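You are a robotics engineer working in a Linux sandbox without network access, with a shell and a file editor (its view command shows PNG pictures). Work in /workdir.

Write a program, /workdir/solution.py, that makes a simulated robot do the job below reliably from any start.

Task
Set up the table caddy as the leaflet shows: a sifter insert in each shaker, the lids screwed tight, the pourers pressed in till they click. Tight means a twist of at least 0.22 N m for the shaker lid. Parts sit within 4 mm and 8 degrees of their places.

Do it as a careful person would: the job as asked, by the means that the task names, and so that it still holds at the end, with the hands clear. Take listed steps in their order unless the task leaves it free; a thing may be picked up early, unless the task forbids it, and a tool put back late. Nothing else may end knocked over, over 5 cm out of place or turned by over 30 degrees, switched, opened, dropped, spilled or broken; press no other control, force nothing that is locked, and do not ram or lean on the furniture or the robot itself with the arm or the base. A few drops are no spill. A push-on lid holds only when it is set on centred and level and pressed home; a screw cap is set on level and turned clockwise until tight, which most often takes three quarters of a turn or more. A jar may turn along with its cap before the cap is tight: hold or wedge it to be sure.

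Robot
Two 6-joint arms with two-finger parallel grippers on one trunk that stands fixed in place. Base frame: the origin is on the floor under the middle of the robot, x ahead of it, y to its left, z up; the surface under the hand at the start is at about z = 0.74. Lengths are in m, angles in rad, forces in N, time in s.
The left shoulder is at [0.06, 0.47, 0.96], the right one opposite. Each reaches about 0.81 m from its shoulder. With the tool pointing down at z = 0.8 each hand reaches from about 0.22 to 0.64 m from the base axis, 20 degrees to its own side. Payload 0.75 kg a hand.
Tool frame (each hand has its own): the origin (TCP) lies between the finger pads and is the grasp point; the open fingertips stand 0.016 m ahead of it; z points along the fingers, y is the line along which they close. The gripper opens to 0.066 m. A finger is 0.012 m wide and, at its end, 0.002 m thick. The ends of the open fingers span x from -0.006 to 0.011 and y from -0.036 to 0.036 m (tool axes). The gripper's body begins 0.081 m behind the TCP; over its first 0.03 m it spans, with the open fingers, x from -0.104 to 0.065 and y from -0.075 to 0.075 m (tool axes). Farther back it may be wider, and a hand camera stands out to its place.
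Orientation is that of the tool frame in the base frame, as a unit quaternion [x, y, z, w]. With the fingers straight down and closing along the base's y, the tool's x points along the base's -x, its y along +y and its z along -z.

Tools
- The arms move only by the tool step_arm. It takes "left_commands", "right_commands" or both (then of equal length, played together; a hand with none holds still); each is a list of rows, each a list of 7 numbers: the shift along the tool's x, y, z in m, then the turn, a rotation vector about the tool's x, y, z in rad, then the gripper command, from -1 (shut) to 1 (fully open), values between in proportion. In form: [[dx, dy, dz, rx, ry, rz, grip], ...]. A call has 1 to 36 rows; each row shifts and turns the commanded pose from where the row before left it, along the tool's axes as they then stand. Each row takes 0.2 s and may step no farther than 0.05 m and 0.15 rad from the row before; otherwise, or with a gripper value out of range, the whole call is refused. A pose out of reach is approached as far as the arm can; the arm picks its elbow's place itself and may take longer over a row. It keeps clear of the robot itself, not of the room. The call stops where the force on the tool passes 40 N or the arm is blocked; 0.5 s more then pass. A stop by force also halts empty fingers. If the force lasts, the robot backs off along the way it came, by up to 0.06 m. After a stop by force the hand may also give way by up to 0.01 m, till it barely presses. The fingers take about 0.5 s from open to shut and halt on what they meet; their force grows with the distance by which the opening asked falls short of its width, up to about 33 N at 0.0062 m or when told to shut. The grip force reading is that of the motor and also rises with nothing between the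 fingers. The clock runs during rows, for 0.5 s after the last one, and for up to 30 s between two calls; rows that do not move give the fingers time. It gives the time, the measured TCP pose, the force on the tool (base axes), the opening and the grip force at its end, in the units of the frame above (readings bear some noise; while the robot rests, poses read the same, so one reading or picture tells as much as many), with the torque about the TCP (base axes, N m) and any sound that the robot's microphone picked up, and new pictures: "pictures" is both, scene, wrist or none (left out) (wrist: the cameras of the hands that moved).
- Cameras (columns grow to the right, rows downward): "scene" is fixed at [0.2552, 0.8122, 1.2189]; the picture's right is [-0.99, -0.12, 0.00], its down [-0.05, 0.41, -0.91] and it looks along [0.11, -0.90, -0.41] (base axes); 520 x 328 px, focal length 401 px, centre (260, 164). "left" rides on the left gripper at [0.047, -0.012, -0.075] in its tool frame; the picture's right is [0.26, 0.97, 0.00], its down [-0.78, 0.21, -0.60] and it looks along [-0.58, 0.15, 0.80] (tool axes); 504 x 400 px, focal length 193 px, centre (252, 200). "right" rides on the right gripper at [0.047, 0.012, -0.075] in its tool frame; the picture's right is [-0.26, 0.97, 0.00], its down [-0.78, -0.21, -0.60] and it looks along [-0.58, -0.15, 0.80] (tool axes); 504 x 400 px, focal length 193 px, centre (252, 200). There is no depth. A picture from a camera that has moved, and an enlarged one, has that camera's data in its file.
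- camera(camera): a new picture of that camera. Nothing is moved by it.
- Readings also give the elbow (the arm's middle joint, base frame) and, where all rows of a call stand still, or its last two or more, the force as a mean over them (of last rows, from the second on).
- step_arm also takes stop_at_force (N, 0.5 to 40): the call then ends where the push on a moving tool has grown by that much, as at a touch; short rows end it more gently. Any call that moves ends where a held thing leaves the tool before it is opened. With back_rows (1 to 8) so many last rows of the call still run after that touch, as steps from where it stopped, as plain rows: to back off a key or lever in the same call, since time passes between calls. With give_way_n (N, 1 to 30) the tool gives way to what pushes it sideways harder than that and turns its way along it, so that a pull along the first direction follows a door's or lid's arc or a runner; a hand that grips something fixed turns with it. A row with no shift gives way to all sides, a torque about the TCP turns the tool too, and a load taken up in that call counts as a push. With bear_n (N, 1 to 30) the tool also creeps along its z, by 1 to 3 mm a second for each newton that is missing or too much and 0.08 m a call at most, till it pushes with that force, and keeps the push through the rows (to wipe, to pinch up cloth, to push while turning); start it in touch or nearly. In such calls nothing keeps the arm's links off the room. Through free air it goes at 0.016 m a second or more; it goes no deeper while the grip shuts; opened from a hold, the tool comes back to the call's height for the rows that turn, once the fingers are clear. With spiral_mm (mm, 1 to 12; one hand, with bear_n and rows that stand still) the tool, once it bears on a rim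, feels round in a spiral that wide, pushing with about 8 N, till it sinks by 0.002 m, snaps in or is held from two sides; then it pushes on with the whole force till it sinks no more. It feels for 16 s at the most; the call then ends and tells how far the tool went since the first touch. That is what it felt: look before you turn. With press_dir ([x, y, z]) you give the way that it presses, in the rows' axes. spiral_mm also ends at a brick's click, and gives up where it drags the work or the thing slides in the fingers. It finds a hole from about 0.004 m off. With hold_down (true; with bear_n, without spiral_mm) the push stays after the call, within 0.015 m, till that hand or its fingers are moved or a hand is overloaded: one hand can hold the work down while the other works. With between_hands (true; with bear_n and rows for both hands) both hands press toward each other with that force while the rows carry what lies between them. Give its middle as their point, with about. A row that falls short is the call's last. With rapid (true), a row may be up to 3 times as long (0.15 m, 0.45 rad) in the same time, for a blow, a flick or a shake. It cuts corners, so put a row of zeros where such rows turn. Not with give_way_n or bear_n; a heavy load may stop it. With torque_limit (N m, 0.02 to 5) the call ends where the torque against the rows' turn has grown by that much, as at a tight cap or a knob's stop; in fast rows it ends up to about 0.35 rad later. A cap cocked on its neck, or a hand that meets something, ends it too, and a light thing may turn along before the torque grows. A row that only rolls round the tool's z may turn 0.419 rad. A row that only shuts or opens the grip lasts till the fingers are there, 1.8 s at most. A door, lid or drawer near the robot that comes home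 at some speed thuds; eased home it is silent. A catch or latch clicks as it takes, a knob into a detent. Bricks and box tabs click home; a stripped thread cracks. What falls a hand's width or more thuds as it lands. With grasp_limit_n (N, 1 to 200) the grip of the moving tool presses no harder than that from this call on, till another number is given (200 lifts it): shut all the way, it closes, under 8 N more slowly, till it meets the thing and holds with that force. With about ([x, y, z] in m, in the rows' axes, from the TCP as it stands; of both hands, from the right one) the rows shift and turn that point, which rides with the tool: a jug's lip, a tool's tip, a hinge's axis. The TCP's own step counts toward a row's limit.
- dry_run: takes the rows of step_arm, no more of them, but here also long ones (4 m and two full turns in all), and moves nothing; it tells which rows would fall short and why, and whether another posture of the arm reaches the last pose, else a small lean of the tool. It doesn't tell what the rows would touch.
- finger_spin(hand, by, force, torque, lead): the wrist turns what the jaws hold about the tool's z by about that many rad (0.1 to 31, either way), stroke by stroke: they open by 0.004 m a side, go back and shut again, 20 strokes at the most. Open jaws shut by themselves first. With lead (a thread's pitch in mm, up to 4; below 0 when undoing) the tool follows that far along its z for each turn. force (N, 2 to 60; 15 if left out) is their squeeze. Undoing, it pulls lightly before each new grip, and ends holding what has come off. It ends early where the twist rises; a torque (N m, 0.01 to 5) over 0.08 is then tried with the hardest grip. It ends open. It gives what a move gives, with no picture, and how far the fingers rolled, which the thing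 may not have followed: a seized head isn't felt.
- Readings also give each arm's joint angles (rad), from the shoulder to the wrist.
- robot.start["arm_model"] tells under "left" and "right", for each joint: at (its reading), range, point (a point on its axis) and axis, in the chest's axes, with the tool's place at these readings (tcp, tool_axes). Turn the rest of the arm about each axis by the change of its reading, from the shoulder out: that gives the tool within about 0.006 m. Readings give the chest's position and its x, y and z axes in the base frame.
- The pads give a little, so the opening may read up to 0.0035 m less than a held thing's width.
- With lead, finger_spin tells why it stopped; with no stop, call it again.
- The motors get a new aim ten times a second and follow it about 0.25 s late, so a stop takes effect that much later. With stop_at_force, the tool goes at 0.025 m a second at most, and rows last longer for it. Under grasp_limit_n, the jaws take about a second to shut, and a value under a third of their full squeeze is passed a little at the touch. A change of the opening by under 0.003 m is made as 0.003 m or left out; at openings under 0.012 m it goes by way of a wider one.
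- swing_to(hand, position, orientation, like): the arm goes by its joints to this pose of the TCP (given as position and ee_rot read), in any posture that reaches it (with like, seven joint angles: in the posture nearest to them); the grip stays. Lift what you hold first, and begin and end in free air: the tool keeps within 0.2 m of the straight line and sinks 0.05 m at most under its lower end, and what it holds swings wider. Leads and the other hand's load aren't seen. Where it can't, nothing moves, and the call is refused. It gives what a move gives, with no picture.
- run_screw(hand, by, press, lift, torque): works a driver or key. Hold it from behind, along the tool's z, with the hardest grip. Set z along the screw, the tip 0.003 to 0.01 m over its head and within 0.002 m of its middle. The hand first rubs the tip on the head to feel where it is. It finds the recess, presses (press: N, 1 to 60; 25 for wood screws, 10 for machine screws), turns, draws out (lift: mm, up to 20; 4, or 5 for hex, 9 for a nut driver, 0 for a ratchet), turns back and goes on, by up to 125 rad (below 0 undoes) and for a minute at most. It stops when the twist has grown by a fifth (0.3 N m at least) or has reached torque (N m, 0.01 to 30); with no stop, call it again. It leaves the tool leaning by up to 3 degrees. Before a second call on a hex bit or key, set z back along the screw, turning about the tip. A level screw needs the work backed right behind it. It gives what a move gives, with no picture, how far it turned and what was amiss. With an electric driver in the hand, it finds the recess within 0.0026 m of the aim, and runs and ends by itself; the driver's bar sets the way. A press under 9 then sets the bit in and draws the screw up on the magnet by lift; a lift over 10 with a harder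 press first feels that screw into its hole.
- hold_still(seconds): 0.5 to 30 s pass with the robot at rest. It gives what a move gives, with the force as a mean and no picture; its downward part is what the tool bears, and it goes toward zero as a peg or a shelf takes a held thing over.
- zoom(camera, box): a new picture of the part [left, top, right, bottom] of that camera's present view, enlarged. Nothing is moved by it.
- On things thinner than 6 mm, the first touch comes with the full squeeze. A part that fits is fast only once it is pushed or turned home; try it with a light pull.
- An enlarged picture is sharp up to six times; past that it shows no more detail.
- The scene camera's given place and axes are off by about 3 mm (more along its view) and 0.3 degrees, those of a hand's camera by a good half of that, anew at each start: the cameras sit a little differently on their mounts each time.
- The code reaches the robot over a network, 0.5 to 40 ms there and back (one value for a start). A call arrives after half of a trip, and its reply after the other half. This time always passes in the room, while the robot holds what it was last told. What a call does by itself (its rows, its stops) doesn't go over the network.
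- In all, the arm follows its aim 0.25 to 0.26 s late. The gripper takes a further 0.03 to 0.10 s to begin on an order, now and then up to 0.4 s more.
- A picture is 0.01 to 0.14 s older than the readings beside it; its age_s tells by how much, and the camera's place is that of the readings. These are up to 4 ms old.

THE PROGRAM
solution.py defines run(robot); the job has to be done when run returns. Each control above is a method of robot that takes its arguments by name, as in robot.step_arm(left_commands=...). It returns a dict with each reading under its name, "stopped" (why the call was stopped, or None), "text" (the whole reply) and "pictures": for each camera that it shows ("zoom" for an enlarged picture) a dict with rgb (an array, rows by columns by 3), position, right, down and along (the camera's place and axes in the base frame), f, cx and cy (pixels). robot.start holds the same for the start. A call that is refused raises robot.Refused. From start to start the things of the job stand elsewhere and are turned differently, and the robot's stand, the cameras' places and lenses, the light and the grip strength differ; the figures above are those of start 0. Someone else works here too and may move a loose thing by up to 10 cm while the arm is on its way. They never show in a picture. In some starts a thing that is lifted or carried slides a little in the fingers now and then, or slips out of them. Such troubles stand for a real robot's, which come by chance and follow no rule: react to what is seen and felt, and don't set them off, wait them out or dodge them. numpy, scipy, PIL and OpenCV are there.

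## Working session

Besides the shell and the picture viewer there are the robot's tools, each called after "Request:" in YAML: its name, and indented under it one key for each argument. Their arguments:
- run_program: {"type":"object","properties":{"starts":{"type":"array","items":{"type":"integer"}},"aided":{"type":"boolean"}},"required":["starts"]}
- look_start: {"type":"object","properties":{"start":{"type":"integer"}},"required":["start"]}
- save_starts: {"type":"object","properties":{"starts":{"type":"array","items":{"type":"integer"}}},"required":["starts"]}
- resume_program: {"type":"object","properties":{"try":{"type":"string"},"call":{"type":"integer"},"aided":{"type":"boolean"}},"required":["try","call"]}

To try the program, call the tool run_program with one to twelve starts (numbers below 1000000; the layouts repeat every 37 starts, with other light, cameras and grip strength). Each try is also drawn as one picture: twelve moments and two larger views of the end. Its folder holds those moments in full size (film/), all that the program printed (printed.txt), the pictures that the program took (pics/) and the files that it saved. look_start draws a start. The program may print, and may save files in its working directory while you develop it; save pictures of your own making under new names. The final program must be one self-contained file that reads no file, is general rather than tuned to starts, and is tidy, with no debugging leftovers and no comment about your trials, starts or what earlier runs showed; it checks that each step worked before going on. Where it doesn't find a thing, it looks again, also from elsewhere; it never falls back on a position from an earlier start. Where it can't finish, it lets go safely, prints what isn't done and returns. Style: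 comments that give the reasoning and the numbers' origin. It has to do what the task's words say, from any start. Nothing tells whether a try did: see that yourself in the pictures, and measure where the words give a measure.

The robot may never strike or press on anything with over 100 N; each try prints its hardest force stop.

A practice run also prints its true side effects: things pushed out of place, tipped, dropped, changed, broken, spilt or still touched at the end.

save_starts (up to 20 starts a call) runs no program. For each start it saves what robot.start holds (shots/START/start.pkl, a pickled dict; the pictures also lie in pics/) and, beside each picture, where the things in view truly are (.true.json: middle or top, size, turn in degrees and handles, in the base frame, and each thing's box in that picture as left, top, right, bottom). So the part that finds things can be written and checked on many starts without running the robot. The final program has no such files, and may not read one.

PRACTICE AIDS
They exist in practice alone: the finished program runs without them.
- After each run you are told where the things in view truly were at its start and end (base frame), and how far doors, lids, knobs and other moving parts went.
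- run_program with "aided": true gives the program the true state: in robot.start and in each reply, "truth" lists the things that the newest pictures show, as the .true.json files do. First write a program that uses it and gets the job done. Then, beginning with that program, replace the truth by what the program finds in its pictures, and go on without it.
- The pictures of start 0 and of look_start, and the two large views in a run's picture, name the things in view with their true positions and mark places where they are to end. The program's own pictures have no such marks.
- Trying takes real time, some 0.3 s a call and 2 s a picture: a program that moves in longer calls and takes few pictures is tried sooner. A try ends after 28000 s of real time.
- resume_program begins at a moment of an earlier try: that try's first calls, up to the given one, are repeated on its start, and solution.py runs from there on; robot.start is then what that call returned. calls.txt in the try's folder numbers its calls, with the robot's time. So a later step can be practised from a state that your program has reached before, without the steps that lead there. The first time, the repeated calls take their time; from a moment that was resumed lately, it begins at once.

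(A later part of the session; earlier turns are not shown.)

```bash
cd /workdir; cat src/25_*.py; for s in 144 145 146; do echo == $s; grep -n "LEG pourer" runs/042_start$s/log.txt | head -1; done
```

```text
# ---------------------------------------------------------------- moving an arm
FULL_GAP, NO_GAP = 0.066, 0.0004  # shut on the card, the gap reads 0.001
STIFFNESS = np.array([120, 280, 250, 45, 110, 20.0])  # N m per rad, from pressing on the table


def usual_lead(q, way):
    """How far a soft joint rests short of its aim: from gravity, and from friction in the way that
    it last moved. Both grow with the links' lever arms (rad, found by stepping each joint to and fro)."""
    fore = np.sin(q[1] + q[2])
    hand = fore * np.cos(q[4]) + np.cos(q[1] + q[2]) * np.sin(q[4]) * np.cos(q[3])
    elbow = fore + hand / 2
    shoulder = np.sin(q[1] + DOG_LEG) + elbow
    return (way * [0.002, 0.0087 * shoulder, 0.0083, 0.0033, 0.0043, 0.0016]
            - [0, 0.004 + 0.0087 * shoulder, 0.0073 * elbow, 0, 0.005 * hand, 0])


class Stopped(Exception):
    """A move ended early: it met something, or the held thing left the fingers."""


class Arm(Kinematics):
    """Moves one arm to true poses. It keeps track of the commanded pose, `aim`."""

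    def __init__(self, robot, name):
        super().__init__(name, robot.start)
        self.robot = robot
        self.reply = robot.start
        self.aim = self.read_pose(self.reply)
        self.target = self.joints  # where the joints are meant to be
        self.way = np.zeros(6, int)  # the way that each joint last moved
        self.learnt = np.zeros((3, 6))  # for each way, what this arm needs beyond the usual lead
        self.opening = FULL_GAP
        self.adrift = True  # whether the aim is only roughly known
        self.engaged = False  # whether the fingers, or their load, are down among things
        self.clicks = 0
        self.taken_at = None  # the tool's pose at its last grasp
        self.load, self.hold, self.width = None, None, 0.0  # the held part, the tool in its frame, its width

    @property
    def joints(self):
        return self.inverse(self.read_pose(self.reply))

    @property
    def pose(self):
        return self.true_pose(self.joints)

    @property
    def gap(self):
        return self.reply[self.name + "_finger_gap"]

    @property
    def goal(self):
        """Where the tool is meant to be."""
        return self.true_pose(self.target)

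    @property
    def lead(self):
        """The joints' aim less their target."""
        return usual_lead(self.target, self.way) + self.learnt[self.way, range(6)]

    @property
    def load_pose(self):
        return self.pose @ inv(self.hold)

    def true_pose(self, q):
        return self.forward(q + self.offsets(q))

    def joints_for(self, T):
        q = self.inverse(T)
        if not np.isfinite(q).all():
            raise Stopped("out of reach")
        return q - self.offsets(q - self.errors[:6])

    def rows_to(self, T):
        """Rows from the aim to T, split to keep within 0.05 m and 0.15 rad each."""
        start, twist = self.aim, between(self.aim, T)
        count = int(max(norm(twist[:3]) / 0.049, norm(twist[3:]) / 0.149)) + 1
        rows = []
        for k in range(1, count + 1):
            goal = nudged(start, twist * k / count)
            step = inv(self.aim) @ goal
            rows.append([*step[:3, 3].tolist(), *rotvec(step[:3, :3]).tolist(),
                         2 * float(self.opening) / FULL_GAP - 1])
            self.aim = goal
        return rows

    def send(self, rows, **options):
        for k in range(0, len(rows), 36):
            try:
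                self.reply = self.robot.step_arm(**{self.name + "_commands": rows[k:k + 36]},
                                                 pictures="none", **options)
                why = self.reply["stopped"] or ("out of reach" in self.reply["text"] and "out of reach")
                self.clicks += "snap" in str(self.reply.get("heard"))
            except self.robot.Refused as refusal:
                why = str(refusal)
            if why:
                self.take_over()
                raise Stopped(why)

    def take_over(self):
        """After a stop or one of the robot's own skills, it goes on from where the tool is."""
        self.target = self.joints
        self.aim = self.forward(self.target + self.lead)
        self.adrift = True

    def follow(self, path, **options):
        """Goes through these joint places, leading each joint by its friction."""
        rows = []
        for q in path:
            self.way = np.where(abs(q - self.target) > 0.0007, np.sign(q - self.target), self.way).astype(int)
            self.target = q
            rows += self.rows_to(self.forward(q + self.lead))
        self.send(rows, **options)

    def line_path(self, start, T, step):
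        twist = between(start, T)
        count = int(max(norm(twist[:3]) / step, norm(twist[3:]) / min(0.13, 8 * step))) + 1
        return [self.joints_for(nudged(start, twist * k / count)) for k in range(1, count + 1)]

    def line(self, *poses, step=0.03, **options):
        """Straight lines through these true poses, `step` m in each 0.2 s."""
        path = []
        for start, T in zip((self.goal,) + poses, poses):
            path += self.line_path(start, T, step)
        self.follow(path, **options)

    def trim(self):
        """After a move in free air: what each joint still misses goes into its lead."""
        miss = np.clip(self.target - self.joints, -0.008, 0.008)
        self.learnt += 0.15 * miss
        self.learnt[self.way, range(6)] += 0.3 * miss
        self.learnt = self.learnt.clip(-0.012, 0.012)

    def press(self, T, force):
        """Aims past a pose by as much as the joints give under a downward force, so that the
        tool pushes straight and does not drift sideways."""
        q = self.target = self.joints_for(T)
        sink = (self.forward(q)[2, 3] - self.forward(q + 1e-4 * np.eye(6))[:, 2, 3]) / 1e-4
        self.send(self.rows_to(self.forward(q + self.lead + sink * force / STIFFNESS)))

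    def twist(self, poses, torque):
        """Turns through these poses, one in each 0.2 s. Returns whether this torque ended it."""
        try:
            self.follow([self.joints_for(T) for T in poses], torque_limit=torque)
        except Stopped as why:
            if "torque" not in str(why):
                raise
            return True
        return False

    def grip(self, opening):
        self.opening = float(np.clip(opening, 0, FULL_GAP))
        self.send(self.rows_to(self.aim))

    def fix_aim(self):
        """The robot's own joint move, here to where the tool already is, makes the aim known again."""
        aim = self.forward(self.target + usual_lead(self.target, 0 * self.way))
        try:
            self.reply = self.robot.swing_to(hand=self.name, position=aim[:3, 3].tolist(),
                                             orientation=Rotation.from_matrix(aim[:3, :3]).as_quat().tolist(),
                                             like=list(self.reply[self.name + "_joint angles"]))
        except self.robot.Refused:
            return
        self.aim, self.way, self.adrift = aim, 0 * self.way, False

    def travel(self, T, speed=1.0):
        """Along a straight line in joint space; at full speed the tool makes 0.2 m a second."""
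        start, goal = self.target, self.joints_for(T)
        probe = self.forward(np.linspace(start, goal, 9))
        twists = np.array([between(a, b) for a, b in zip(probe, probe[1:])])
        count = int(8 * max(norm(twists[:, :3]).max() / 0.04, norm(twists[:, 3:]).max() / 0.135) / speed) + 1
        self.follow(np.linspace(start, goal, count + 1)[1:])

    def rest(self):
        """Lets the arm come to rest, since a picture is up to 0.14 s older than its readings."""
        self.reply = self.robot.hold_still(seconds=0.5)

    def look(self, box=None):
        """A picture of this hand's camera, or of a box in it (as shares of its size), enlarged."""
        if box is None:
            return View(self.robot.camera(camera=self.name)["pictures"][self.name], self, self.reply)
        box = np.round(np.tile(self.frame, 2) * box).astype(int).tolist()
        return View(self.robot.zoom(camera=self.name, box=box)["pictures"]["zoom"], self, self.reply)

    def look_at(self, point, radius):
        """A picture enlarged to a ball round a point."""
        x, y, z = apply(inv(self.pose @ self.mount @ self.remount()), point)
        z = max(z, 0.02)
        half = np.clip(self.focal * radius * norm([x, y, z]) / z ** 2 / self.frame[1], 1 / 12, 1 / 2)
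        middle = np.clip(self.focal * np.array([x, y]) / z / self.frame + 0.5, half, 1 - half)
        return self.look(np.r_[middle - half, middle + half])
== 144
568:1233 1540 LEG pourer right 3.593 0.0242 0.024 0.6 [0.472 -0.370 0.789] chilli oil [0.571 0.008 0.866]
== 145
500:1083 1388 LEG pourer right 1.885 0.0242 0.024 0.45 [0.378 -0.230 0.791] vinegar [0.506 -0.054 0.866]
== 146
543:1183 1604 LEG pourer right 1.935 0.0242 0.024 0.45 [0.380 -0.228 0.790] vinegar [0.507 -0.053 0.866]
```

```bash
cd /workdir; for s in 144 146; do echo == $s; n=$(grep -n "LEG pourer" runs/042_start$s/log.txt | head -1 | cut -d: -f1); tail -n +$n runs/042_start$s/log.txt | grep -v " way \| dip\| up \| press" | cut -c1-170 | head -75; done
```

```text
== 144
1233 1540 LEG pourer right 3.593 0.0242 0.024 0.6 [0.472 -0.370 0.789] chilli oil [0.571 0.008 0.866]
1236 1544 confirm pourer 0.5951 [-3.6 -1.6 0.8 -0.0 -0.0 -2.6]
1239 1547 confirm pourer 0.579 [0.2 0.3 -0.6 -0.0 -0.0 -2.2]
1241 1549 at [0.7 -1.3 -1.6 0.2 -0.3 0.2]
1243 1551 grip 0.0154 0.0242 [0.7 -1.1 1.2 -0.2 0.1 -0.1]
1248 1558 held 0.4535 [0.8 1.1 -0.6 0.2 0.0 -0.2] 0.0232
1250 1559 caddy 0.6088 [-0.2 -0.6 1.9 0.7 -0.3 0.9]
1255 1565  in [0.3 0.9 -14.0] [9.2, 8.0, 5.9]
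1256 1566  in [0.8 1.4 -13.9] [4.3, 4.0, 6.5]
1258 1568 !! step_arm None snap
1265 1573 caddy 0.5563 [-1.1 -1.7 2.8 0.3 -0.4 -1.0]
1267 1574 SEATED pourer chilli oil 0.633 [-0.7 -0.7 1.8 -0.3 -0.7 -2.6]
1267 1574 ck cpu 43
1267 1574 LEG pourer right 1.822 0.0242 0.024 0.6 [0.472 -0.230 0.790] vinegar [0.567 -0.062 0.866]
1270 1578 confirm pourer 0.6595 [-1.8 -2.9 1.2 -0.0 -0.0 -3.5]
1273 1581 confirm pourer 0.6809 [-0.0 0.6 -0.7 -0.0 -0.0 -0.6]
1275 1583 at [-0.3 -1.0 -1.0 0.3 -0.1 0.0]
1277 1585 grip 0.0157 0.0242 [1.4 0.5 0.7 -0.1 -0.3 -0.1]
1282 1590 held 0.4123 [1.1 1.0 -0.9 0.5 0.1 0.3] 0.0232
1284 1592 caddy 0.5257 [-0.5 -0.8 1.4 0.7 -0.5 0.2]
1289 1598  in [-0.8 0.6 -12.4] [4.9, 3.6, 4.0]
1290 1598  in [-0.2 0.2 -13.7] [-0.9, -0.4, 4.1]
1293 1601 !! step_arm None snap
1300 1606 caddy 0.582 [-0.9 -0.5 1.2 0.5 -0.2 -0.1]
1302 1608 SEATED pourer vinegar 0.6924 [-0.8 -2.9 3.2 -0.1 -0.3 -0.8]
1302 1608 ck cpu 44
1302 1608 LEG pourer right 13.07 0.0242 0.024 1.05 [0.472 -0.300 0.789] olive oil [0.573 0.079 0.866]
1306 1616 confirm pourer 0.6289 [-1.8 -3.0 -0.6 0.0 -0.0 -1.1]
1309 1618 confirm pourer 0.6564 [-0.0 1.7 -0.8 0.0 0.0 -0.2]
1309 1618 TROUBLE the pourer needs another grasp
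1313 1622 ck cpu 44
1313 1622 LEG pourer right 13.18 0.0242 0.024 1.05 [0.470 -0.301 0.788] olive oil [0.573 0.079 0.866]
1319 1643 confirm pourer 0.5857 [0.1 -0.6 -1.3 -0.0 0.0 1.8]
1322 1645 confirm pourer 0.5364 [0.9 -0.8 -0.1 -0.0 0.0 1.8]
1324 1647 at [0.9 0.3 -0.7 -0.1 0.2 -0.2]
1326 1649 grip 0.0221 0.0242 [-0.1 -0.3 -0.8 0.1 0.2 -0.1]
1328 1653 !! step_arm stopped in row 5 (right hand): the held thing left the tool; the commanded pose is now the measured one None
1328 1653 TROUBLE stopped in row 5 (right hand): the held thing left the tool; the commanded pose is now the measured one
1521 1822 found 19 ['pourer']
1521 1822 ck cpu 50
1691 1968 faint pourer 0.5368 [0.480 -0.368 0.787]
1700 1990 found 19 ['pourer']
1700 1990 ck cpu 55
1700 1990 ck cpu 55
1700 1990 ck cpu 55
== 146
1183 1604 LEG pourer right 1.935 0.0242 0.024 0.45 [0.380 -0.228 0.790] vinegar [0.507 -0.053 0.866]
1186 1608 confirm pourer 0.7109 [-1.2 -1.7 1.4 -0.0 0.0 2.5]
1189 1611 confirm pourer 0.7087 [-0.1 -0.7 0.6 -0.0 -0.0 0.8]
1191 1613 at [-0.2 -1.0 -0.5 -0.1 -0.0 -0.3]
1193 1615 grip 0.0154 0.0242 [1.7 0.5 0.7 0.0 -0.2 0.3]
1198 1621 held 0.4215 [-0.7 0.5 0.3 -0.3 -0.3 -1.1] 0.0232
1200 1622 caddy 0.5631 [-0.3 0.7 0.1 0.1 -0.1 0.5]
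1205 1628  in [-1.2 -0.6 -13.2] [-12.4, -10.2, 1.5]
1206 1629  in [-0.3 0.7 -13.1] [0.0, -0.6, 4.7]
1208 1630 !! step_arm None snap
1215 1637 caddy 0.5657 [-0.1 -0.1 1.6 -0.3 -0.1 -0.3]
1217 1638 SEATED pourer vinegar 0.6727 [-0.1 -2.0 2.4 -0.9 0.9 1.6]
1217 1638 ck cpu 77
1217 1638 LEG pourer right 3.801 0.0242 0.024 0.6 [0.381 -0.298 0.790] chilli oil [0.508 0.017 0.866]
1220 1642 confirm pourer 0.6 [-1.5 -1.8 1.4 -0.0 -0.0 -2.0]
1223 1644 confirm pourer 0.5883 [-0.1 -0.7 0.5 0.0 -0.0 -0.2]
1225 1646 at [-0.5 -2.7 -1.2 0.4 -0.3 -0.1]
1227 1648 grip 0.0154 0.0242 [2.7 0.3 1.3 0.2 -0.6 0.0]
1232 1655 held 0.3984 [0.0 0.5 -0.6 -0.8 -0.3 -0.8] 0.0232
1234 1656 caddy 0.5283 [0.4 1.7 -0.1 -0.2 0.1 0.6]
1239 1662  in [1.8 3.5 2.3] [-4.3, -4.1, 9.4]
1240 1664  wiggle [0.8 4.3 2.3]
1244 1668 held 0.3727 [0.5 0.6 -0.4 -1.0 -0.5 -1.1] 0.0235
1246 1669 caddy 0.5483 [-0.5 0.5 -1.2 0.1 0.1 -0.3]
1251 1675  in [2.0 5.2 3.7] [-13.4, -12.1, 7.3]
1252 1678  wiggle [0.8 5.0 3.5]
1256 1681 held 0.3815 [0.3 -0.1 -0.5 -0.5 -0.4 -0.5] 0.0235
1258 1682 caddy 0.5681 [0.5 -0.9 -0.6 0.1 -0.1 -0.2]
1263 1689  in [0.8 5.4 3.2] [-5.1, -3.9, 10.2]
1264 1691  wiggle [0.8 5.2 3.1]
1264 1691 TROUBLE the pourer does not go in
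1270 1701 held 0.4398 [-0.4 0.5 0.5 -0.3 -0.5 -0.4] 0.0235
1272 1704 down [2.7 2.8 15.3 1.3 0.0 -0.7]
1278 1709 confirm pourer 0.2137 [3.0 -8.5 -0.9 0.0 -0.0 0.3]
1278 1709 TROUBLE the pourer has moved
1469 1878 faint pourer 0.7195 [0.374 -0.220 0.786]
1479 1900 faint pourer 0.6466 [0.373 -0.294 0.788]
1488 1915 found 19 ['pourer']
1488 1915 ck cpu 85
1488 1915 LEG pourer right 4.463 0.0242 0.024 0.45 [0.381 -0.368 0.791] chilli oil [0.508 0.019 0.866]
1491 1922 confirm pourer 0.6478 [-1.9 -1.0 1.6 -0.0 -0.0 -1.5]
1494 1924 confirm pourer 0.6716 [-0.6 -0.6 0.8 -0.0 -0.0 -1.5]
1496 1926 at [-0.8 -0.7 0.3 0.2 0.0 0.0]
1498 1928 grip 0.0154 0.0242 [2.2 0.9 0.0 -0.1 -0.4 0.0]
1503 1938 held 0.4507 [0.6 0.7 0.2 0.9 0.6 0.8] 0.0232
1505 1939 caddy 0.6322 [-0.0 -1.3 0.9 -0.2 -0.2 -0.2]
1510 1945  in [-1.5 0.0 -12.6] [-2.0, -1.0, 3.2]
1511 1946  in [-0.4 0.7 -13.4] [2.3, 2.6, 5.3]
1513 1948 !! step_arm None snap
1520 1954 caddy 0.6236 [-0.6 -0.2 1.5 -0.5 -0.1 -0.5]
1522 1955 SEATED pourer chilli oil 0.6205 [-1.5 -2.0 2.3 -0.4 0.5 0.3]
1522 1955 ck cpu 86
1692 2098 faint pourer 0.7014 [0.382 -0.303 0.790]
1701 2113 faint pourer 0.6857 [0.381 -0.373 0.790]
1710 2127 found 19 ['pourer']
1710 2127 ck cpu 91
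1710 2127 ck cpu 91
1710 2127 ck cpu 91
```

```bash
cd /workdir; cat dev/sp.py; python3 dev/sp.py 042_start144 1319 1322; cp m.png m1.png;  python3 dev/sp.py 042_start146 1223 1232 1244 1256 1270 1278; cat runs/042_start144/calls.txt | sed -n 1320,1332p | cut -c1-260
```

```text
import sys,glob,cv2,numpy as np,os,functools
@functools.cache
def files(run):
    d='/workdir/runs/'+run;F=sorted((f for f in glob.glob(d+'/pics/*.png') if '/000_' not in f),key=lambda f:int(os.path.basename(f).split('_')[0]))
    C=[int(l.split()[0]) for l in open(d+'/calls.txt') if l.split()[-1] in('zoom','camera')]
    return dict(zip(C[len(C)-len(F):],F))
def tile(L,c=3,sc=.75):
    c=min(c,len(L));h,w=max(i.shape[0] for i in L),max(i.shape[1] for i in L)+6;W=np.zeros((h*-(-len(L)//c),w*c,3),'u1')
    for k,im in enumerate(L): W[h*(k//c):][:im.shape[0],w*(k%c):w*(k%c)+im.shape[1]]=im
    cv2.imwrite('/workdir/m.png',cv2.resize(W,None,fx=sc,fy=sc,interpolation=cv2.INTER_AREA))
if __name__=='__main__':
    L=[]
    for a in sys.argv[1:]:
        if 'start' in a: run=a;continue
        im=cv2.imread(files(run)[int(a)]);cv2.putText(im,a,(4,16),0,.55,(255,0,255),1);L.append(im)
    tile(L)
1320 1644.0 s step_arm
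1321 1645.0 s hold_still
1322 1645.0 s zoom
1323 1646.2 s step_arm
1324 1647.4 s step_arm
1325 1648.3 s step_arm
1326 1649.3 s hold_still
1327 1650.9 s step_arm
1328 1653.1 s step_arm
1329 1653.9 s step_arm
1330 1654.6 s swing_to
1331 1657.2 s step_arm
1332 1658.2 s hold_still
```

View /workdir/m1.png

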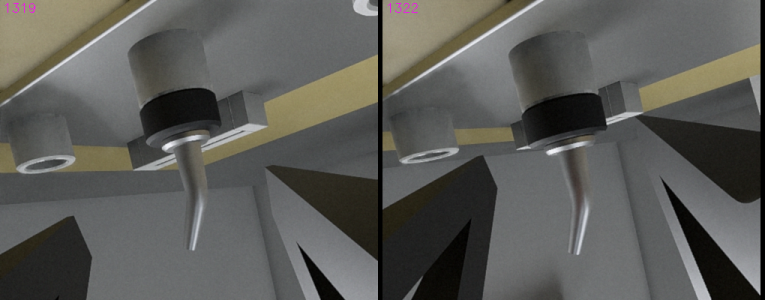

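View /workdir/m.png

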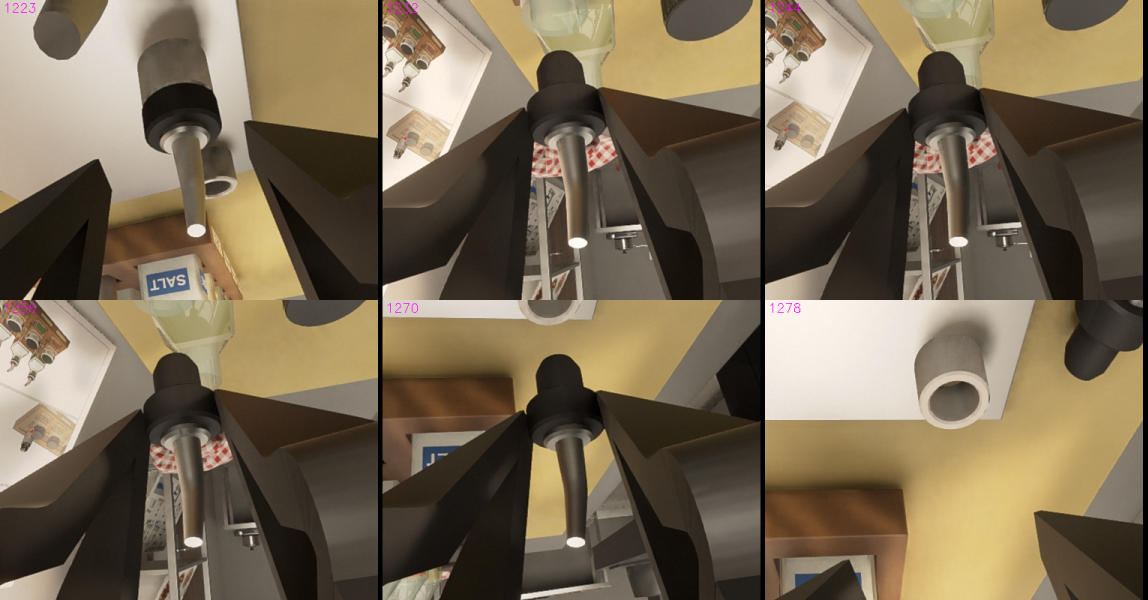

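```bash
cd /workdir; for f in runs/04[02]_*/log.txt; do awk -v f=$f '/LEG/{leg=$0} / grip /{g=$0} /!! .*left the tool/{print f; print "   " substr(leg,1,130); print "   " substr(g,1,80); print "   " substr($0,1,70)}' $f; done | cut -c1-150; grep -c "slipped out" runs/04[02]_*/log.txt | grep -v ":0"
```

```text
runs/040_start124/log.txt
   1138 1464 LEG pourer left 2.479 0.0242 0.024 0.6 [0.556 0.068 0.902] olive oil [0.556 0.068 0.866]
   1149 1480 grip 0.0226 0.0242 [2.4 -2.3 -1.7 -0.2 -0.1 -0.0]
   1151 1483 !! step_arm stopped in row 1 (left hand): the held thing lef
runs/040_start128/log.txt
   1101 1289 LEG chilli oil right 0.125 0.045 0.073 0.3 [0.404 -0.457 0.817] chilli oil [0.448 -0.068 0.762]
   1111 1303 grip 0.0445 0.045 [0.4 0.4 -0.7 -0.0 -0.2 -0.5]
   1112 1305 !! step_arm stopped in row 5 (right hand): the held thing le
runs/040_start132/log.txt
   867 1031 LEG pourer right 3.456 0.0242 0.024 0.6 [0.365 -0.285 0.791] chilli oil [0.477 0.035 0.866]
   877 1041 grip 0.0158 0.0242 [3.0 -0.8 1.4 0.3 -0.2 -0.0]
   893 1059 !! step_arm stopped in row 1 (right hand): the held thing lef
runs/042_start135/log.txt
   208 182 LEG oregano left 0.16 0.045 0.044 0.45 [0.596 0.176 0.796] oregano [0.485 0.019 0.762]
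   219 200 grip 0.0445 0.045 [1.2 -1.6 0.2 -0.6 -0.1 -0.3]
   222 204 !! step_arm stopped in row 1 (left hand): the held thing left 
runs/042_start135/log.txt
   1568 1931 LEG pourer left 0.16 0.0242 0.024 0.45 [0.560 0.207 0.786] olive oil [0.557 0.090 0.866]
   1517 1875 grip 0.0236 0.0242 [1.3 -0.4 0.6 0.1 -0.2 0.1]
   1577 1940 !! step_arm stopped in row 1 (left hand): the held thing lef
runs/042_start137/log.txt
   869 1140 LEG vinegar right 0.66 0.045 0.073 0.45 [0.610 -0.315 0.816] vinegar [0.508 -0.050 0.762]
   880 1152 grip 0.0444 0.045 [-0.0 1.6 0.4 0.4 0.2 -0.0]
   881 1154 !! step_arm stopped in row 5 (right hand): the held thing lef
runs/042_start138/log.txt
   1450 1713 LEG toothpicks right 1.091 0.03 0.035 0.15 [0.423 -0.016 0.785] toothpicks [0.556 -0.174 0.762]
   1463 1739 grip 0.0286 0.03 [0.6 1.7 -0.9 0.0 -0.4 -0.2]
   1465 1743 !! step_arm stopped in row 7 (right hand): the held thing le
runs/042_start143/log.txt
   1235 1564 LEG pourer left 6.761 0.0242 0.024 0.45 [0.512 0.088 0.903] olive oil [0.504 0.083 0.866]
   1245 1578 grip 0.0228 0.0242 [-0.9 0.5 -3.1 0.1 0.1 -0.2]
   1285 1625 !! step_arm stopped in row 20 (left hand): the held thing le
runs/042_start144/log.txt
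   1313 1622 LEG pourer right 13.18 0.0242 0.024 1.05 [0.470 -0.301 0.788] olive oil [0.573 0.079 0.866]
   1326 1649 grip 0.0221 0.0242 [-0.1 -0.3 -0.8 0.1 0.2 -0.1]
   1328 1653 !! step_arm stopped in row 5 (right hand): the held thing le
runs/042_start145/log.txt
   289 273 LEG cheese left 3.197 0.038 0.071 -0.6 [0.517 0.345 0.775] cheese [0.433 -0.054 0.762]
   301 288 grip 0.0362 0.038 [0.8 0.0 0.1 0.3 0.0 0.2]
   303 292 !! step_arm stopped in row 5 (left hand): the held thing left 
runs/042_start146/log.txt
   900 1216 LEG olive oil right 3.77 0.0244 0.113 0.75 [0.533 -0.437 0.817] olive oil [0.509 0.087 0.762]
   910 1230 grip 0.0229 0.0244 [0.8 0.4 0.5 -0.2 -0.2 0.4]
   912 1233 !! step_arm stopped in row 4 (right hand): the held thing lef
```

```bash
cd /workdir; for s in 135 136 137 138 139 140 141 142 143 144 145 146; do echo "== $s"; grep "TROUBLE" runs/042_start$s/log.txt | cut -c1-90 | awk '{k=$0; sub(/^[0-9]+ [0-9]+ TROUBLE /,"",k); if(k==last){n++}else{if(last)print first, n; first=$1" "k; n=1; last=k}} END{print first,n}'; done
```

```text
== 135
222 stopped in row 1 (left hand): the held thing left the tool; the commanded  1
813 the insert does not go in 1
1073 the lid needs another grasp 1
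1554 the pourer does not go in 1
1577 stopped in row 1 (left hand): the held thing left the tool; the commande 1
1585 the pourer has moved 1
== 136
469 the insert sits badly 1
516 the insert does not go in 1
== 137
274 the cheese has moved 1
881 stopped in row 5 (right hand): the held thing left the tool; the commande 1
890 stopped in row 1 (right hand): the force on the tool passed its limit at  1
== 138
331 the fingers missed the oregano 1
338 the oregano has moved 2
982 the insert does not go in 1
1063 the insert has moved 1
1426 the toothpicks needs another grasp 1
1465 stopped in row 7 (right hand): the held thing left the tool; the command 1
1497 the toothpicks needs another grasp 1
1577 the toothpicks does not go in 1
1751 the olive oil needs another grasp 1
1761 the fingers missed the olive oil 1
1931 the fingers missed the pourer 2
== 139
208 the fingers missed the oregano 17
909 the toothpicks needs another grasp 1
925 the toothpicks has slid in the fingers 1
1071 the vinegar needs another grasp 1
== 140
431 the insert does not go in 1
1081 the fingers missed the pourer 1
== 141
168 the chilli flakes has moved 1
== 142
294 the cheese needs another grasp 1
1147 the pourer does not go in 1
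== 143
1004 out of reach 4
1129 the fingers missed the pourer 8
1281 the pourer does not go in 1
1285 stopped in row 20 (left hand): the held thing left the tool; the command 1
== 144
699 the lid does not go in 1
1092 the olive oil does not go in 2
1309 the pourer needs another grasp 1
1328 stopped in row 5 (right hand): the held thing left the tool; the command 1
== 145
289 the cheese needs another grasp 1
303 stopped in row 5 (left hand): the held thing left the tool; the commanded  1
373 the cheese does not go in 1
391 the cheese has moved 1
1165 the pourer does not go in 1
1222 the fingers missed the pourer 15
== 146
434 the insert does not go in 1
912 stopped in row 4 (right hand): the held thing left the tool; the commande 1
968 the fingers missed the olive oil 2
1055 the fingers missed the vinegar 4
1264 the pourer does not go in 1
1278 the pourer has moved 1
```

```bash
cd /workdir; awk '$1>=985 && $1<=1150' runs/042_start143/log.txt | grep -v " way \| ck " | cut -c1-150 | head -70
```

```text
987 1254 confirm pourer 0.6121 [-0.4 -0.1 -0.3 -0.0 0.0 -0.7]
989 1256 at [0.5 -0.5 -0.3 0.2 -0.3 0.0]
991 1258 grip 0.0156 0.0242 [0.3 -0.2 -0.6 0.4 0.0 -0.1]
997 1267 held 0.3673 [0.1 1.1 0.5 0.5 -0.2 0.1] 0.0233
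999 1268 caddy 0.6352 [0.3 0.5 0.7 -0.2 0.2 0.6]
1001 1270  dip [0.2 0.1 0.4 0.2 -0.1 -0.0] -0.7168
1003 1273  up [2.9 0.1 0.4]
1004 1274  in [3.2 2.3 0.7] [4.6, 5.1, 10.3]
1004 1274 TROUBLE out of reach
1005 1275 TROUBLE out of reach
1010 1286 held 0.4075 [-0.4 0.7 -0.4 -0.0 -0.5 -0.1] 0.0235
1012 1289 down [6.6 -10.4 5.6 0.5 0.0 -1.0]
1018 1294 confirm pourer 0.4088 [-0.2 1.1 0.6 0.0 0.0 -1.0]
1018 1294 LEG pourer right 8.656 0.0242 0.024 0.6 [0.380 -0.241 0.791] olive oil [0.504 0.083 0.866]
1021 1296 confirm pourer 0.391 [0.4 -1.1 0.4 -0.0 0.0 -1.9]
1024 1298 confirm pourer 0.3835 [-0.3 -0.3 0.4 0.0 0.0 0.9]
1026 1300 at [0.2 -0.1 0.4 0.2 0.2 0.1]
1028 1302 grip 0.0151 0.0242 [-0.5 1.2 -0.7 0.2 -0.0 -0.3]
1033 1314 held 0.2885 [0.2 -0.5 0.4 -0.1 0.6 -0.3] 0.0151
1035 1315 caddy 0.6324 [0.7 0.6 0.5 -0.3 0.3 0.3]
1037 1317  dip [-0.6 -0.8 -2.8 -0.2 0.1 -0.1] -0.2205
1039 1320  up [0.4 -0.9 -5.9]
1040 1321  in [0.975 -0.460 0.933] [-1.3, -0.5, 0.4]
1040 1321 TROUBLE out of reach
1041 1321 TROUBLE out of reach
1046 1332 held 0.3361 [-0.4 -0.8 -0.5 -0.2 0.2 0.1] 0.0226
1048 1336 down [3.7 -3.1 3.7 0.7 -0.2 -1.1]
1054 1341 confirm pourer 0.4391 [-2.5 -8.7 -0.0 -0.0 0.0 0.5]
1054 1341 LEG pourer right 8.131 0.0242 0.024 0.6 [0.375 -0.244 0.790] olive oil [0.504 0.083 0.866]
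1057 1344 confirm pourer 0.3402 [2.3 -1.1 -0.6 0.0 -0.0 -2.3]
1060 1347 confirm pourer 0.3879 [1.5 0.2 0.2 0.0 0.0 4.7]
1062 1349 at [-1.1 -2.2 -0.2 0.3 -0.1 -0.1]
1064 1351 grip 0.0156 0.0242 [3.2 0.5 1.0 0.1 -0.4 -0.2]
1070 1359 held 0.1111 [-1.0 0.1 -0.3 0.1 -0.2 0.0] 0.0156
1072 1360 caddy 0.6299 [0.4 0.4 0.8 -0.2 0.2 0.1]
1074 1362  dip [-0.6 0.6 -1.6 -0.0 0.3 0.0] 0.5378
1076 1365  up [0.6 -2.6 -7.6]
1077 1366  in [-0.3 -1.7 -15.4] [16.3, 18.3, -2.2]
1078 1366  in [-0.2 -2.0 -16.9] [17.8, 21.1, -0.6]
1079 1367  press 4 [-0.5 -2.1 2.2 -0.0 0.3 0.2] None
1080 1368  press 10 [0.4 -2.3 -0.1 -0.3 0.0 -0.1] None
1081 1369  press 16 [0.3 -2.5 -0.2 -0.4 0.2 -0.2] None
1082 1370  press 22 [0.3 -2.4 -0.4 -0.4 0.1 -0.5] None
1083 1370  press 28 [-0.7 -3.0 -0.2 -0.7 0.4 -0.3] None
1087 1375 LEG pourer left 1.54 0.0242 0.024 0.3 [0.504 0.083 0.902] olive oil [0.504 0.083 0.866]
1091 1384 confirm pourer 0.5567 [0.2 8.7 -0.2 0.0 0.0 -1.6]
1094 1386 confirm pourer 0.5888 [-1.1 1.1 1.0 -0.0 -0.0 2.0]
1096 1389 at [2.6 1.0 2.0 0.1 0.4 -0.0]
1098 1390 grip 0.0122 0.0242 [0.0 0.9 -3.2 0.2 0.1 -0.0]
1102 1394 held 0.1527 [-1.5 -0.2 -3.2 -0.0 2.5 -0.0] 0.0122
1104 1395 caddy 0.5403 [-1.3 -0.2 1.4 0.1 -0.4 -1.4]
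1106 1398  dip [0.4 0.2 -0.3 -0.1 -0.1 -0.0] 1.871
1108 1401  up [0.3 1.5 -4.7]
1109 1402  in [-0.3 -0.9 -12.0] [0.3, -1.0, 3.9]
1110 1402  in [0.2 -1.1 -13.2] [5.1, -4.5, 7.7]
1111 1403  press 4 [0.4 -1.9 4.2 -0.7 -0.3 -0.1] None
1112 1404  press 10 [0.5 -1.2 4.1 -0.8 -0.1 -0.2] None
1113 1404  press 16 [0.8 -0.8 3.8 -0.7 -0.2 -0.0] None
1114 1405  press 22 [0.7 -0.6 3.6 -0.9 0.0 0.0] None
1115 1406  press 28 [0.7 -0.4 3.4 -0.9 0.0 0.0] None
1119 1410 LEG pourer left 1.54 0.0242 0.024 0.3 [0.504 0.083 0.902] olive oil [0.504 0.083 0.866]
1122 1412 confirm pourer 0.1967 [-1.8 -3.7 0.2 0.0 0.0 3.4]
1125 1414 confirm pourer 0.2324 [1.1 -2.9 -1.4 0.0 -0.0 -1.7]
1127 1416 at [-1.2 0.6 -0.7 -0.2 -0.1 0.0]
1129 1418 grip 0 0.0242 [1.8 -1.2 0.9 -0.1 -0.3 -0.0]
1129 1418 TROUBLE the fingers missed the pourer
1133 1422 LEG pourer left 2.189 0.0242 0.024 0.3 [0.504 0.083 0.902] olive oil [0.504 0.083 0.866]
1136 1425 confirm pourer 0.3767 [6.8 -3.2 0.4 0.0 -0.0 -0.8]
1139 1427 confirm pourer 0.3231 [-2.1 0.1 0.4 0.0 -0.0 -0.8]
1141 1430 at [-0.0 -0.7 -0.3 0.4 0.1 0.1]
```

```bash
cd /workdir; awk '$1>=900 && $1<=1110' runs/042_start146/log.txt | grep -v " way \| ck \| dip\| up " | cut -c1-150 | head -70
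```

```text
900 1216 SEATED chilli oil chilli oil 0.7959 [1.7 1.0 -1.5 0.3 -0.6 0.5]
900 1216 LEG olive oil right 3.77 0.0244 0.113 0.75 [0.533 -0.437 0.817] olive oil [0.509 0.087 0.762]
903 1223 confirm olive oil 0.7602 [-0.6 -1.7 -0.7 -0.0 0.0 -1.3]
906 1226 confirm olive oil 0.7854 [-0.2 0.4 0.3 -0.0 0.0 0.1]
908 1228 at [0.7 0.1 -0.3 -0.2 0.1 0.1]
910 1230 grip 0.0229 0.0244 [0.8 0.4 0.5 -0.2 -0.2 0.4]
912 1233 !! step_arm stopped in row 4 (right hand): the held thing left the tool; the commanded pose is now the measured one None
912 1233 TROUBLE stopped in row 4 (right hand): the held thing left the tool; the commanded pose is now the measured one
934 1257 REFOUND olive oil [0.446 -0.437 0.786] [-0.087 0.001 -0.197] 2.15e-06
934 1257 LEG olive oil right 11.28 0.0566 0.073 -1.5 [0.446 -0.437 0.786] None [0.520 -0.204 0.782]
937 1263 confirm olive oil 0.5329 [-1.5 -3.7 -0.2 -0.0 -0.0 -3.3]
940 1266 confirm olive oil 0.5212 [0.3 0.3 -1.3 -0.0 -0.0 0.3]
942 1268 at [1.6 -0.8 -0.4 0.1 -0.2 -0.3]
944 1271 grip 0.056 0.0566 [-1.9 -0.8 0.1 -0.2 0.1 0.2]
949 1278 held 0.5382 [-2.5 1.2 -0.5 0.3 -0.7 -0.8] 0.056
951 1280 down [0.9 -0.1 1.3 -0.0 -0.3 0.1]
957 1285 confirm olive oil 0.5487 [-2.0 -1.2 0.3 0.0 0.0 1.2]
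957 1285 LEG olive oil right 7.94 0.045 0.073 0.75 [0.550 -0.257 0.783] None [0.344 0.083 0.754]
961 1296 confirm olive oil 0.4983 [-0.3 1.2 0.5 -0.0 -0.0 0.2]
964 1298 confirm olive oil 0.5184 [-0.1 -0.3 0.1 -0.0 -0.0 0.0]
966 1301 at [0.2 0.5 -0.3 -0.2 0.1 0.0]
968 1303 grip 0.0519 0.045 [0.2 -0.1 -0.1 0.1 0.1 -0.2]
968 1303 TROUBLE the fingers missed the olive oil
972 1308 LEG olive oil right 8.72 0.045 0.073 -0.75 [0.550 -0.256 0.783] None [0.344 0.083 0.754]
975 1319 confirm olive oil 0.4125 [-0.9 -0.0 1.5 0.0 0.0 1.1]
978 1321 confirm olive oil 0.3601 [3.8 -5.9 1.3 0.0 0.0 -2.4]
980 1323 at [0.8 0.3 0.1 -0.1 -0.0 -0.1]
982 1326 grip 0.0513 0.045 [0.4 -0.2 -0.7 0.1 -0.2 -0.1]
982 1326 TROUBLE the fingers missed the olive oil
986 1330 LEG olive oil right 8.837 0.045 0.073 0.9 [0.552 -0.263 0.786] None [0.341 -0.046 0.754]
990 1341 confirm olive oil 0.4854 [-4.9 1.8 1.5 0.0 0.0 -0.1]
993 1343 confirm olive oil 0.4891 [0.5 -1.4 1.8 0.0 0.0 -0.8]
995 1345 at [-1.2 1.1 -0.9 -0.3 -0.4 0.0]
997 1348 grip 0.0447 0.045 [2.2 -0.6 -0.1 0.0 -0.2 -0.6]
1003 1358 held 0.664 [-0.8 0.5 2.7 -0.3 -0.1 0.2] 0.0447
1005 1361 down [0.2 1.4 3.3 0.3 0.9 -0.8]
1011 1366 confirm olive oil 0.7371 [-1.8 6.3 0.7 -0.0 0.0 -3.0]
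1011 1366 LEG olive oil left 1.54 0.0244 0.113 0.3 [0.339 -0.039 0.816] olive oil [0.509 0.087 0.762]
1015 1378 confirm olive oil 0.6424 [1.3 -2.1 -0.8 0.0 -0.0 2.0]
1018 1381 confirm olive oil 0.6571 [0.3 0.1 0.2 0.0 -0.0 1.0]
1020 1383 at [-0.3 0.8 -1.3 -0.2 -0.1 -0.3]
1022 1385 grip 0.0232 0.0244 [0.6 -0.3 1.6 -0.1 -0.2 0.3]
1028 1393 held 0.6234 [1.0 -0.2 -0.4 0.2 0.4 0.6] 0.0232
1030 1394 caddy 0.647 [-0.7 -0.1 1.1 -0.1 -0.2 0.1]
1035 1400  in [-0.2 0.4 -12.2] [1.3, 0.5, 2.2]
1036 1401  in [0.6 -0.7 -18.4] [0.8, -0.6, 3.4]
1042 1406 caddy 0.5729 [0.6 0.3 1.3 0.1 -0.1 -0.2]
1044 1407 SEATED olive oil olive oil 0.7102 [-0.1 -1.2 1.7 -0.8 -0.5 -1.2]
1044 1407 LEG vinegar right 10.32 0.045 0.056 1.95 [0.711 -0.313 0.765] None [0.550 -0.234 0.776]
1048 1417 confirm vinegar 0.7159 [-1.1 0.2 1.8 -0.0 -0.0 -0.7]
1051 1419 confirm vinegar 0.695 [-0.6 0.0 0.5 0.0 0.0 -0.2]
1053 1422 at [-0.4 -0.5 0.2 0.1 -0.1 0.3]
1055 1424 grip 0.0487 0.045 [3.1 -0.3 4.8 -0.3 -0.3 0.1]
1055 1424 TROUBLE the fingers missed the vinegar
1059 1429 LEG vinegar right 11.82 0.045 0.073 -1.95 [0.709 -0.314 0.767] None [0.550 -0.234 0.776]
1062 1437 confirm vinegar 0.7237 [4.4 0.3 -1.1 -0.0 0.0 -2.4]
1065 1440 confirm vinegar 0.7706 [0.1 0.4 -0.6 -0.0 0.0 -0.1]
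1067 1442 at [1.1 -1.0 -0.0 0.1 0.2 -0.1]
1069 1444 grip 0.0493 0.045 [3.3 0.2 4.0 0.1 -0.7 0.2]
1069 1444 TROUBLE the fingers missed the vinegar
1073 1449 LEG vinegar right 12.65 0.045 0.073 2.1 [0.712 -0.315 0.765] None [0.550 -0.234 0.776]
1076 1458 confirm vinegar 0.7012 [1.7 2.0 1.1 -0.0 0.0 -1.3]
1079 1460 confirm vinegar 0.7089 [-0.7 0.6 0.1 -0.0 -0.0 -0.3]
1081 1463 at [0.6 1.4 0.1 -0.2 0.3 0.3]
1083 1465 grip 0.049 0.045 [2.2 1.4 2.7 0.2 -0.4 0.2]
1083 1465 TROUBLE the fingers missed the vinegar
1087 1469 LEG vinegar right 13.91 0.045 0.018 -1.65 [0.713 -0.315 0.767] None [0.550 -0.235 0.776]
1090 1478 confirm vinegar 0.7654 [5.6 1.2 -0.7 -0.0 0.0 -0.5]
1093 1480 confirm vinegar 0.7781 [0.2 0.1 -0.5 -0.0 0.0 0.0]
1095 1482 at [0.5 1.3 0.2 -0.2 -0.1 0.1]
```

```bash
cd /workdir; python3 dev/sp.py 042_start143 997 999 1018 1033 1054 1070 1091 1102 1122
```

```text
(no output)
```

View /workdir/m.png

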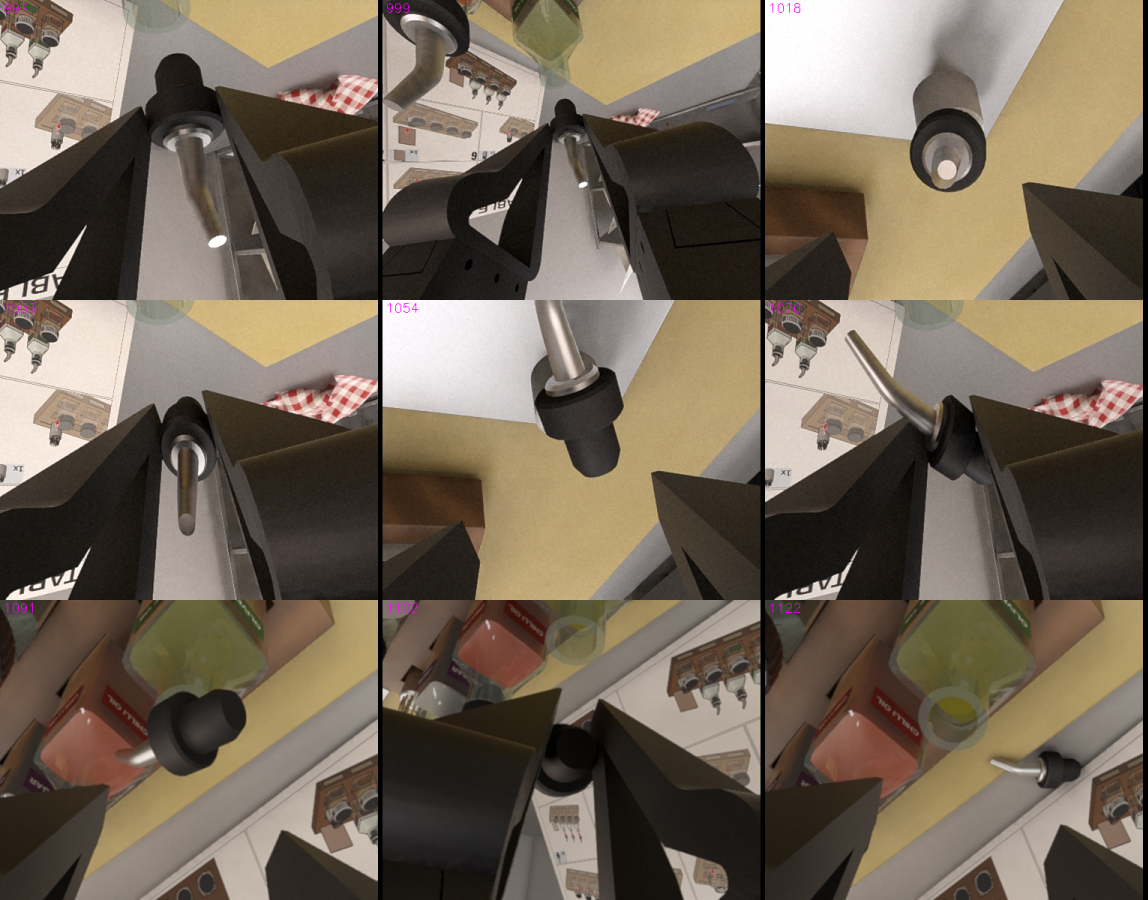

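```bash
cd /workdir; cat dev/rp.py dev/viz.py dev/t30.py; cat build.py; ls dev; cat src/05* 2>/dev/null | head -50
```

```text
from viz import *
import sol,os,re
from sp import files,tile
def ck(run,c):
    n=max(int(f) for f in os.listdir(f'/workdir/runs/{run}/ck') if int(f)<c);return loadck(f'/workdir/runs/{run}/ck/{n}')
def vw(run,c,arm,gap):
    f=files(run)[c];p=json.load(open(f[:-3]+'json'));p['rgb']=np.array(Image.open(f).convert('RGB'))
    v=View(p);v.kin=arm;v.joints=arm.inverse(v.given@inv(arm.mount));v.T=v.true_pose();v.mask_fingers(gap);v.tool=arm.true_pose(v.joints);return v
def legs(run):
    out=[]
    for l in open(f'/workdir/runs/{run}/log.txt'):
        w=l.split()
        if len(w)>2 and w[2]=='LEG':
            m=re.match(r'(\d+) \S+ LEG (.*) (left|right) (\S+) (\S+) (\S+) (\S+) \[(.*?)\] (.*) \[(.*)\]',l);g=m.groups()
            out.append(dict(c=int(g[0]),kind=KN[g[1]],arm=g[2],w=float(g[4]),z=float(g[5]),lean=float(g[6]),p=np.array(g[7].split(),float),seat=g[8],ev=[]))
        elif out and len(w)>2 and w[0].isdigit(): out[-1]['ev'].append((int(w[0]),w[2],l))
    return out
def over(v,shape,T,col=(255,0,255)):
    im=v.rgb.copy();w=shape.showing(apply(inv(T),v.eye)[None])[0]>.2
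    A,B=(v.project(apply(T,shape.points[w]+s*shape.along[w])) for s in(-.001,.001))
    for a,b in zip(A,B): cv2.line(im,tuple(np.clip(a*8,-9e3,9e3).astype(int)),tuple(np.clip(b*8,-9e3,9e3).astype(int)),col,1,cv2.LINE_AA,3)
    return im[...,::-1].copy()
from ds import *
def crop(v,p,r,n=180,shape=None,T=None,col=(255,0,255)):
    uv=v.project(p);k=n/2/(r/v.pixel_size(p))
    M=np.array([[k,0,n/2-k*uv[0]],[0,k,n/2-k*uv[1]]]);im=cv2.warpAffine(v.rgb,M,(n,n),flags=cv2.INTER_CUBIC)
    if shape is not None:
        w=shape.showing(apply(inv(T),v.eye)[None])[0]>.2
        A,B=(v.project(apply(T,shape.points[w]+s*shape.along[w]))*k+M[:,2] for s in(-.0012,.0012))
        for a,b in zip(A,B): cv2.line(im,tuple(np.clip(a*8,-9e3,9e3).astype(int)),tuple(np.clip(b*8,-9e3,9e3).astype(int)),col,1,cv2.LINE_AA,3)
    return im
def best(V,p,n=8):
    near=[v for v,g in zip(V,sharpest(V,p[None],n)) if g[0]];near.sort(key=lambda v:norm(p-v.eye)/v.f);return near
KN={k.name:k for k in WANTED}
from hd import *
run=sys.argv[1];L=[]
for c in map(int,sys.argv[2:]):
    leg=[l for l in legs(run) if l['c']<c][-1];job=ck(run,leg['c']+1);W=job.world;arm=[a for a in job.arms if a.name==leg['arm']][0]
    v=vw(run,c,arm,leg['w']);P=min(W.of(leg['kind']),key=lambda p:norm(p.middle-leg['p']))
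    P.pose=v.tool@inv(grasp(leg['z'],0,leg['lean']))
    seat=[s for st in W.steps for s in st if s.kind is leg['kind'] and s.name==leg['seat']][0]
    m,cad=locate_caddy(W,[v],seat.mouth[:3,3]);print(c,m,fmt(between(W.caddy,cad)*DEG))
    u=without_nearer(v,W.parts);v.rgb=np.where(u.free[...,None]>0,v.rgb,v.rgb//2)
    v.rgb=over(v,CADDY,W.first_caddy,(0,255,0))[...,::-1].copy();L.append(over(v,CADDY,cad))
tile(L,2,1.2)
import glob,sys,re
def build(out='solution.py',dev=True,resume=None,extra=()):
    s='\n\n'.join(open(f).read() for f in sorted(glob.glob('/workdir/src/*.py')))
    if dev: s+='\n\n'+open('/workdir/dev/dev.py').read().replace('RESUME=None','RESUME=%r'%resume)+''.join(open(f).read() for f in extra)
    else: s=''.join(l for l in s.splitlines(True) if not l.rstrip().endswith('#D'))
    open('/workdir/'+out,'w').write(s)
if __name__=='__main__':
    build('dev/sol.py');a=sys.argv[1:]
    build('solution.py',a!=['final'],next((x for x in a if '/ck/' in x),None),[x for x in a if x.endswith('.py')])
__pycache__
cal1.pkl
cal11.pkl
cal2.pkl
cal27.pkl
cal28.pkl
cal31.pkl
cal35.pkl
cal37.pkl
cal4.pkl
cal40.pkl
cal45.pkl
cal46.pkl
cal51.pkl
cal57.pkl
cal6.pkl
cal61.pkl
cal62.pkl
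cal64.pkl
cal65.pkl
cal7.pkl
cal71.pkl
cal73.pkl
cal8.pkl
cal9.pkl
cal_039_start111.pkl
cal_039_start112.pkl
cal_039_start113.pkl
cal_039_start114.pkl
cal_039_start115.pkl
cal_039_start116.pkl
cal_039_start117.pkl
cal_039_start118.pkl
cal_039_start119.pkl
cal_039_start120.pkl
cal_039_start121.pkl
cal_039_start122.pkl
cal_040_start123.pkl
cal_040_start124.pkl
cal_040_start125.pkl
cal_040_start126.pkl
cal_040_start127.pkl
cal_040_start128.pkl
cal_040_start129.pkl
cal_040_start130.pkl
cal_040_start131.pkl
cal_040_start132.pkl
cal_040_start133.pkl
cal_040_start134.pkl
cal_042_start135.pkl
cal_042_start136.pkl
cal_042_start137.pkl
cal_042_start138.pkl
cal_042_start139.pkl
cal_042_start140.pkl
cal_042_start141.pkl
cal_042_start142.pkl
cal_042_start143.pkl
cal_042_start144.pkl
cal_042_start145.pkl
cal_042_start146.pkl
data0.pkl
dev.py
ds.py
e1.py
ed.py
fit0.py
fitshape.py
found37.pkl
found40.pkl
found45.pkl
found46.pkl
found51.pkl
found57.pkl
found61.pkl
found62.pkl
found64.pkl
found65.pkl
found71.pkl
found73.pkl
gt37.pkl
gt40.pkl
gt45.pkl
gt46.pkl
gt51.pkl
gt57.pkl
gt61.pkl
gt62.pkl
gt64.pkl
gt65.pkl
gt71.pkl
gt73.pkl
h.py
hd.py
hx.py
kin.py
meas.py
mkgt.py
o1
o2
paints.pkl
reg0.py
reg1.py
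rp.py
show.py
sol.py
sp.py
state5.pkl
state5b.pkl
state5c.pkl
state5d.pkl
state5e.pkl
state5f.pkl
state5g.pkl
state5h.pkl
sv.py
t1.py
t10.py
t11.py
t12.py
t13.py
t14.py
t15.py
t16.py
t17.py
t18.py
t2.py
t20.py
t21.py
t22.py
t23.py
t24.py
t25.py
t26.py
t27.py
t28.py
t29.py
t3.py
t30.py
t31.py
t32.py
t33.py
t34.py
t35.py
t36.py
t37.py
t38.py
t4.py
t5.py
t6.py
t7.py
t8.py
t9.py
tcal.py
tcal2.py
tmp.pkl
tmp2.pkl
tmp3.pkl
tmp4.pkl
tmp5.pkl
tmp6.pkl
tplan.py
vis.py
viz.py
w_039_start111.pkl
w_039_start112.pkl
w_039_start113.pkl
w_039_start114.pkl
w_039_start115.pkl
w_039_start116.pkl
w_039_start117.pkl
w_039_start118.pkl
w_039_start119.pkl
w_039_start120.pkl
w_039_start121.pkl
w_039_start122.pkl
w_040_start123.pkl
w_040_start124.pkl
w_040_start125.pkl
w_040_start126.pkl
w_040_start127.pkl
w_040_start128.pkl
w_040_start129.pkl
w_040_start130.pkl
w_040_start131.pkl
w_040_start132.pkl
w_040_start133.pkl
w_040_start134.pkl
w_042_start135.pkl
w_042_start136.pkl
w_042_start137.pkl
w_042_start138.pkl
w_042_start139.pkl
w_042_start140.pkl
w_042_start141.pkl
w_042_start142.pkl
w_042_start143.pkl
w_042_start144.pkl
w_042_start145.pkl
w_042_start146.pkl
x.py
x1.py
x5.py
x_cal.py
x_fric.py
```

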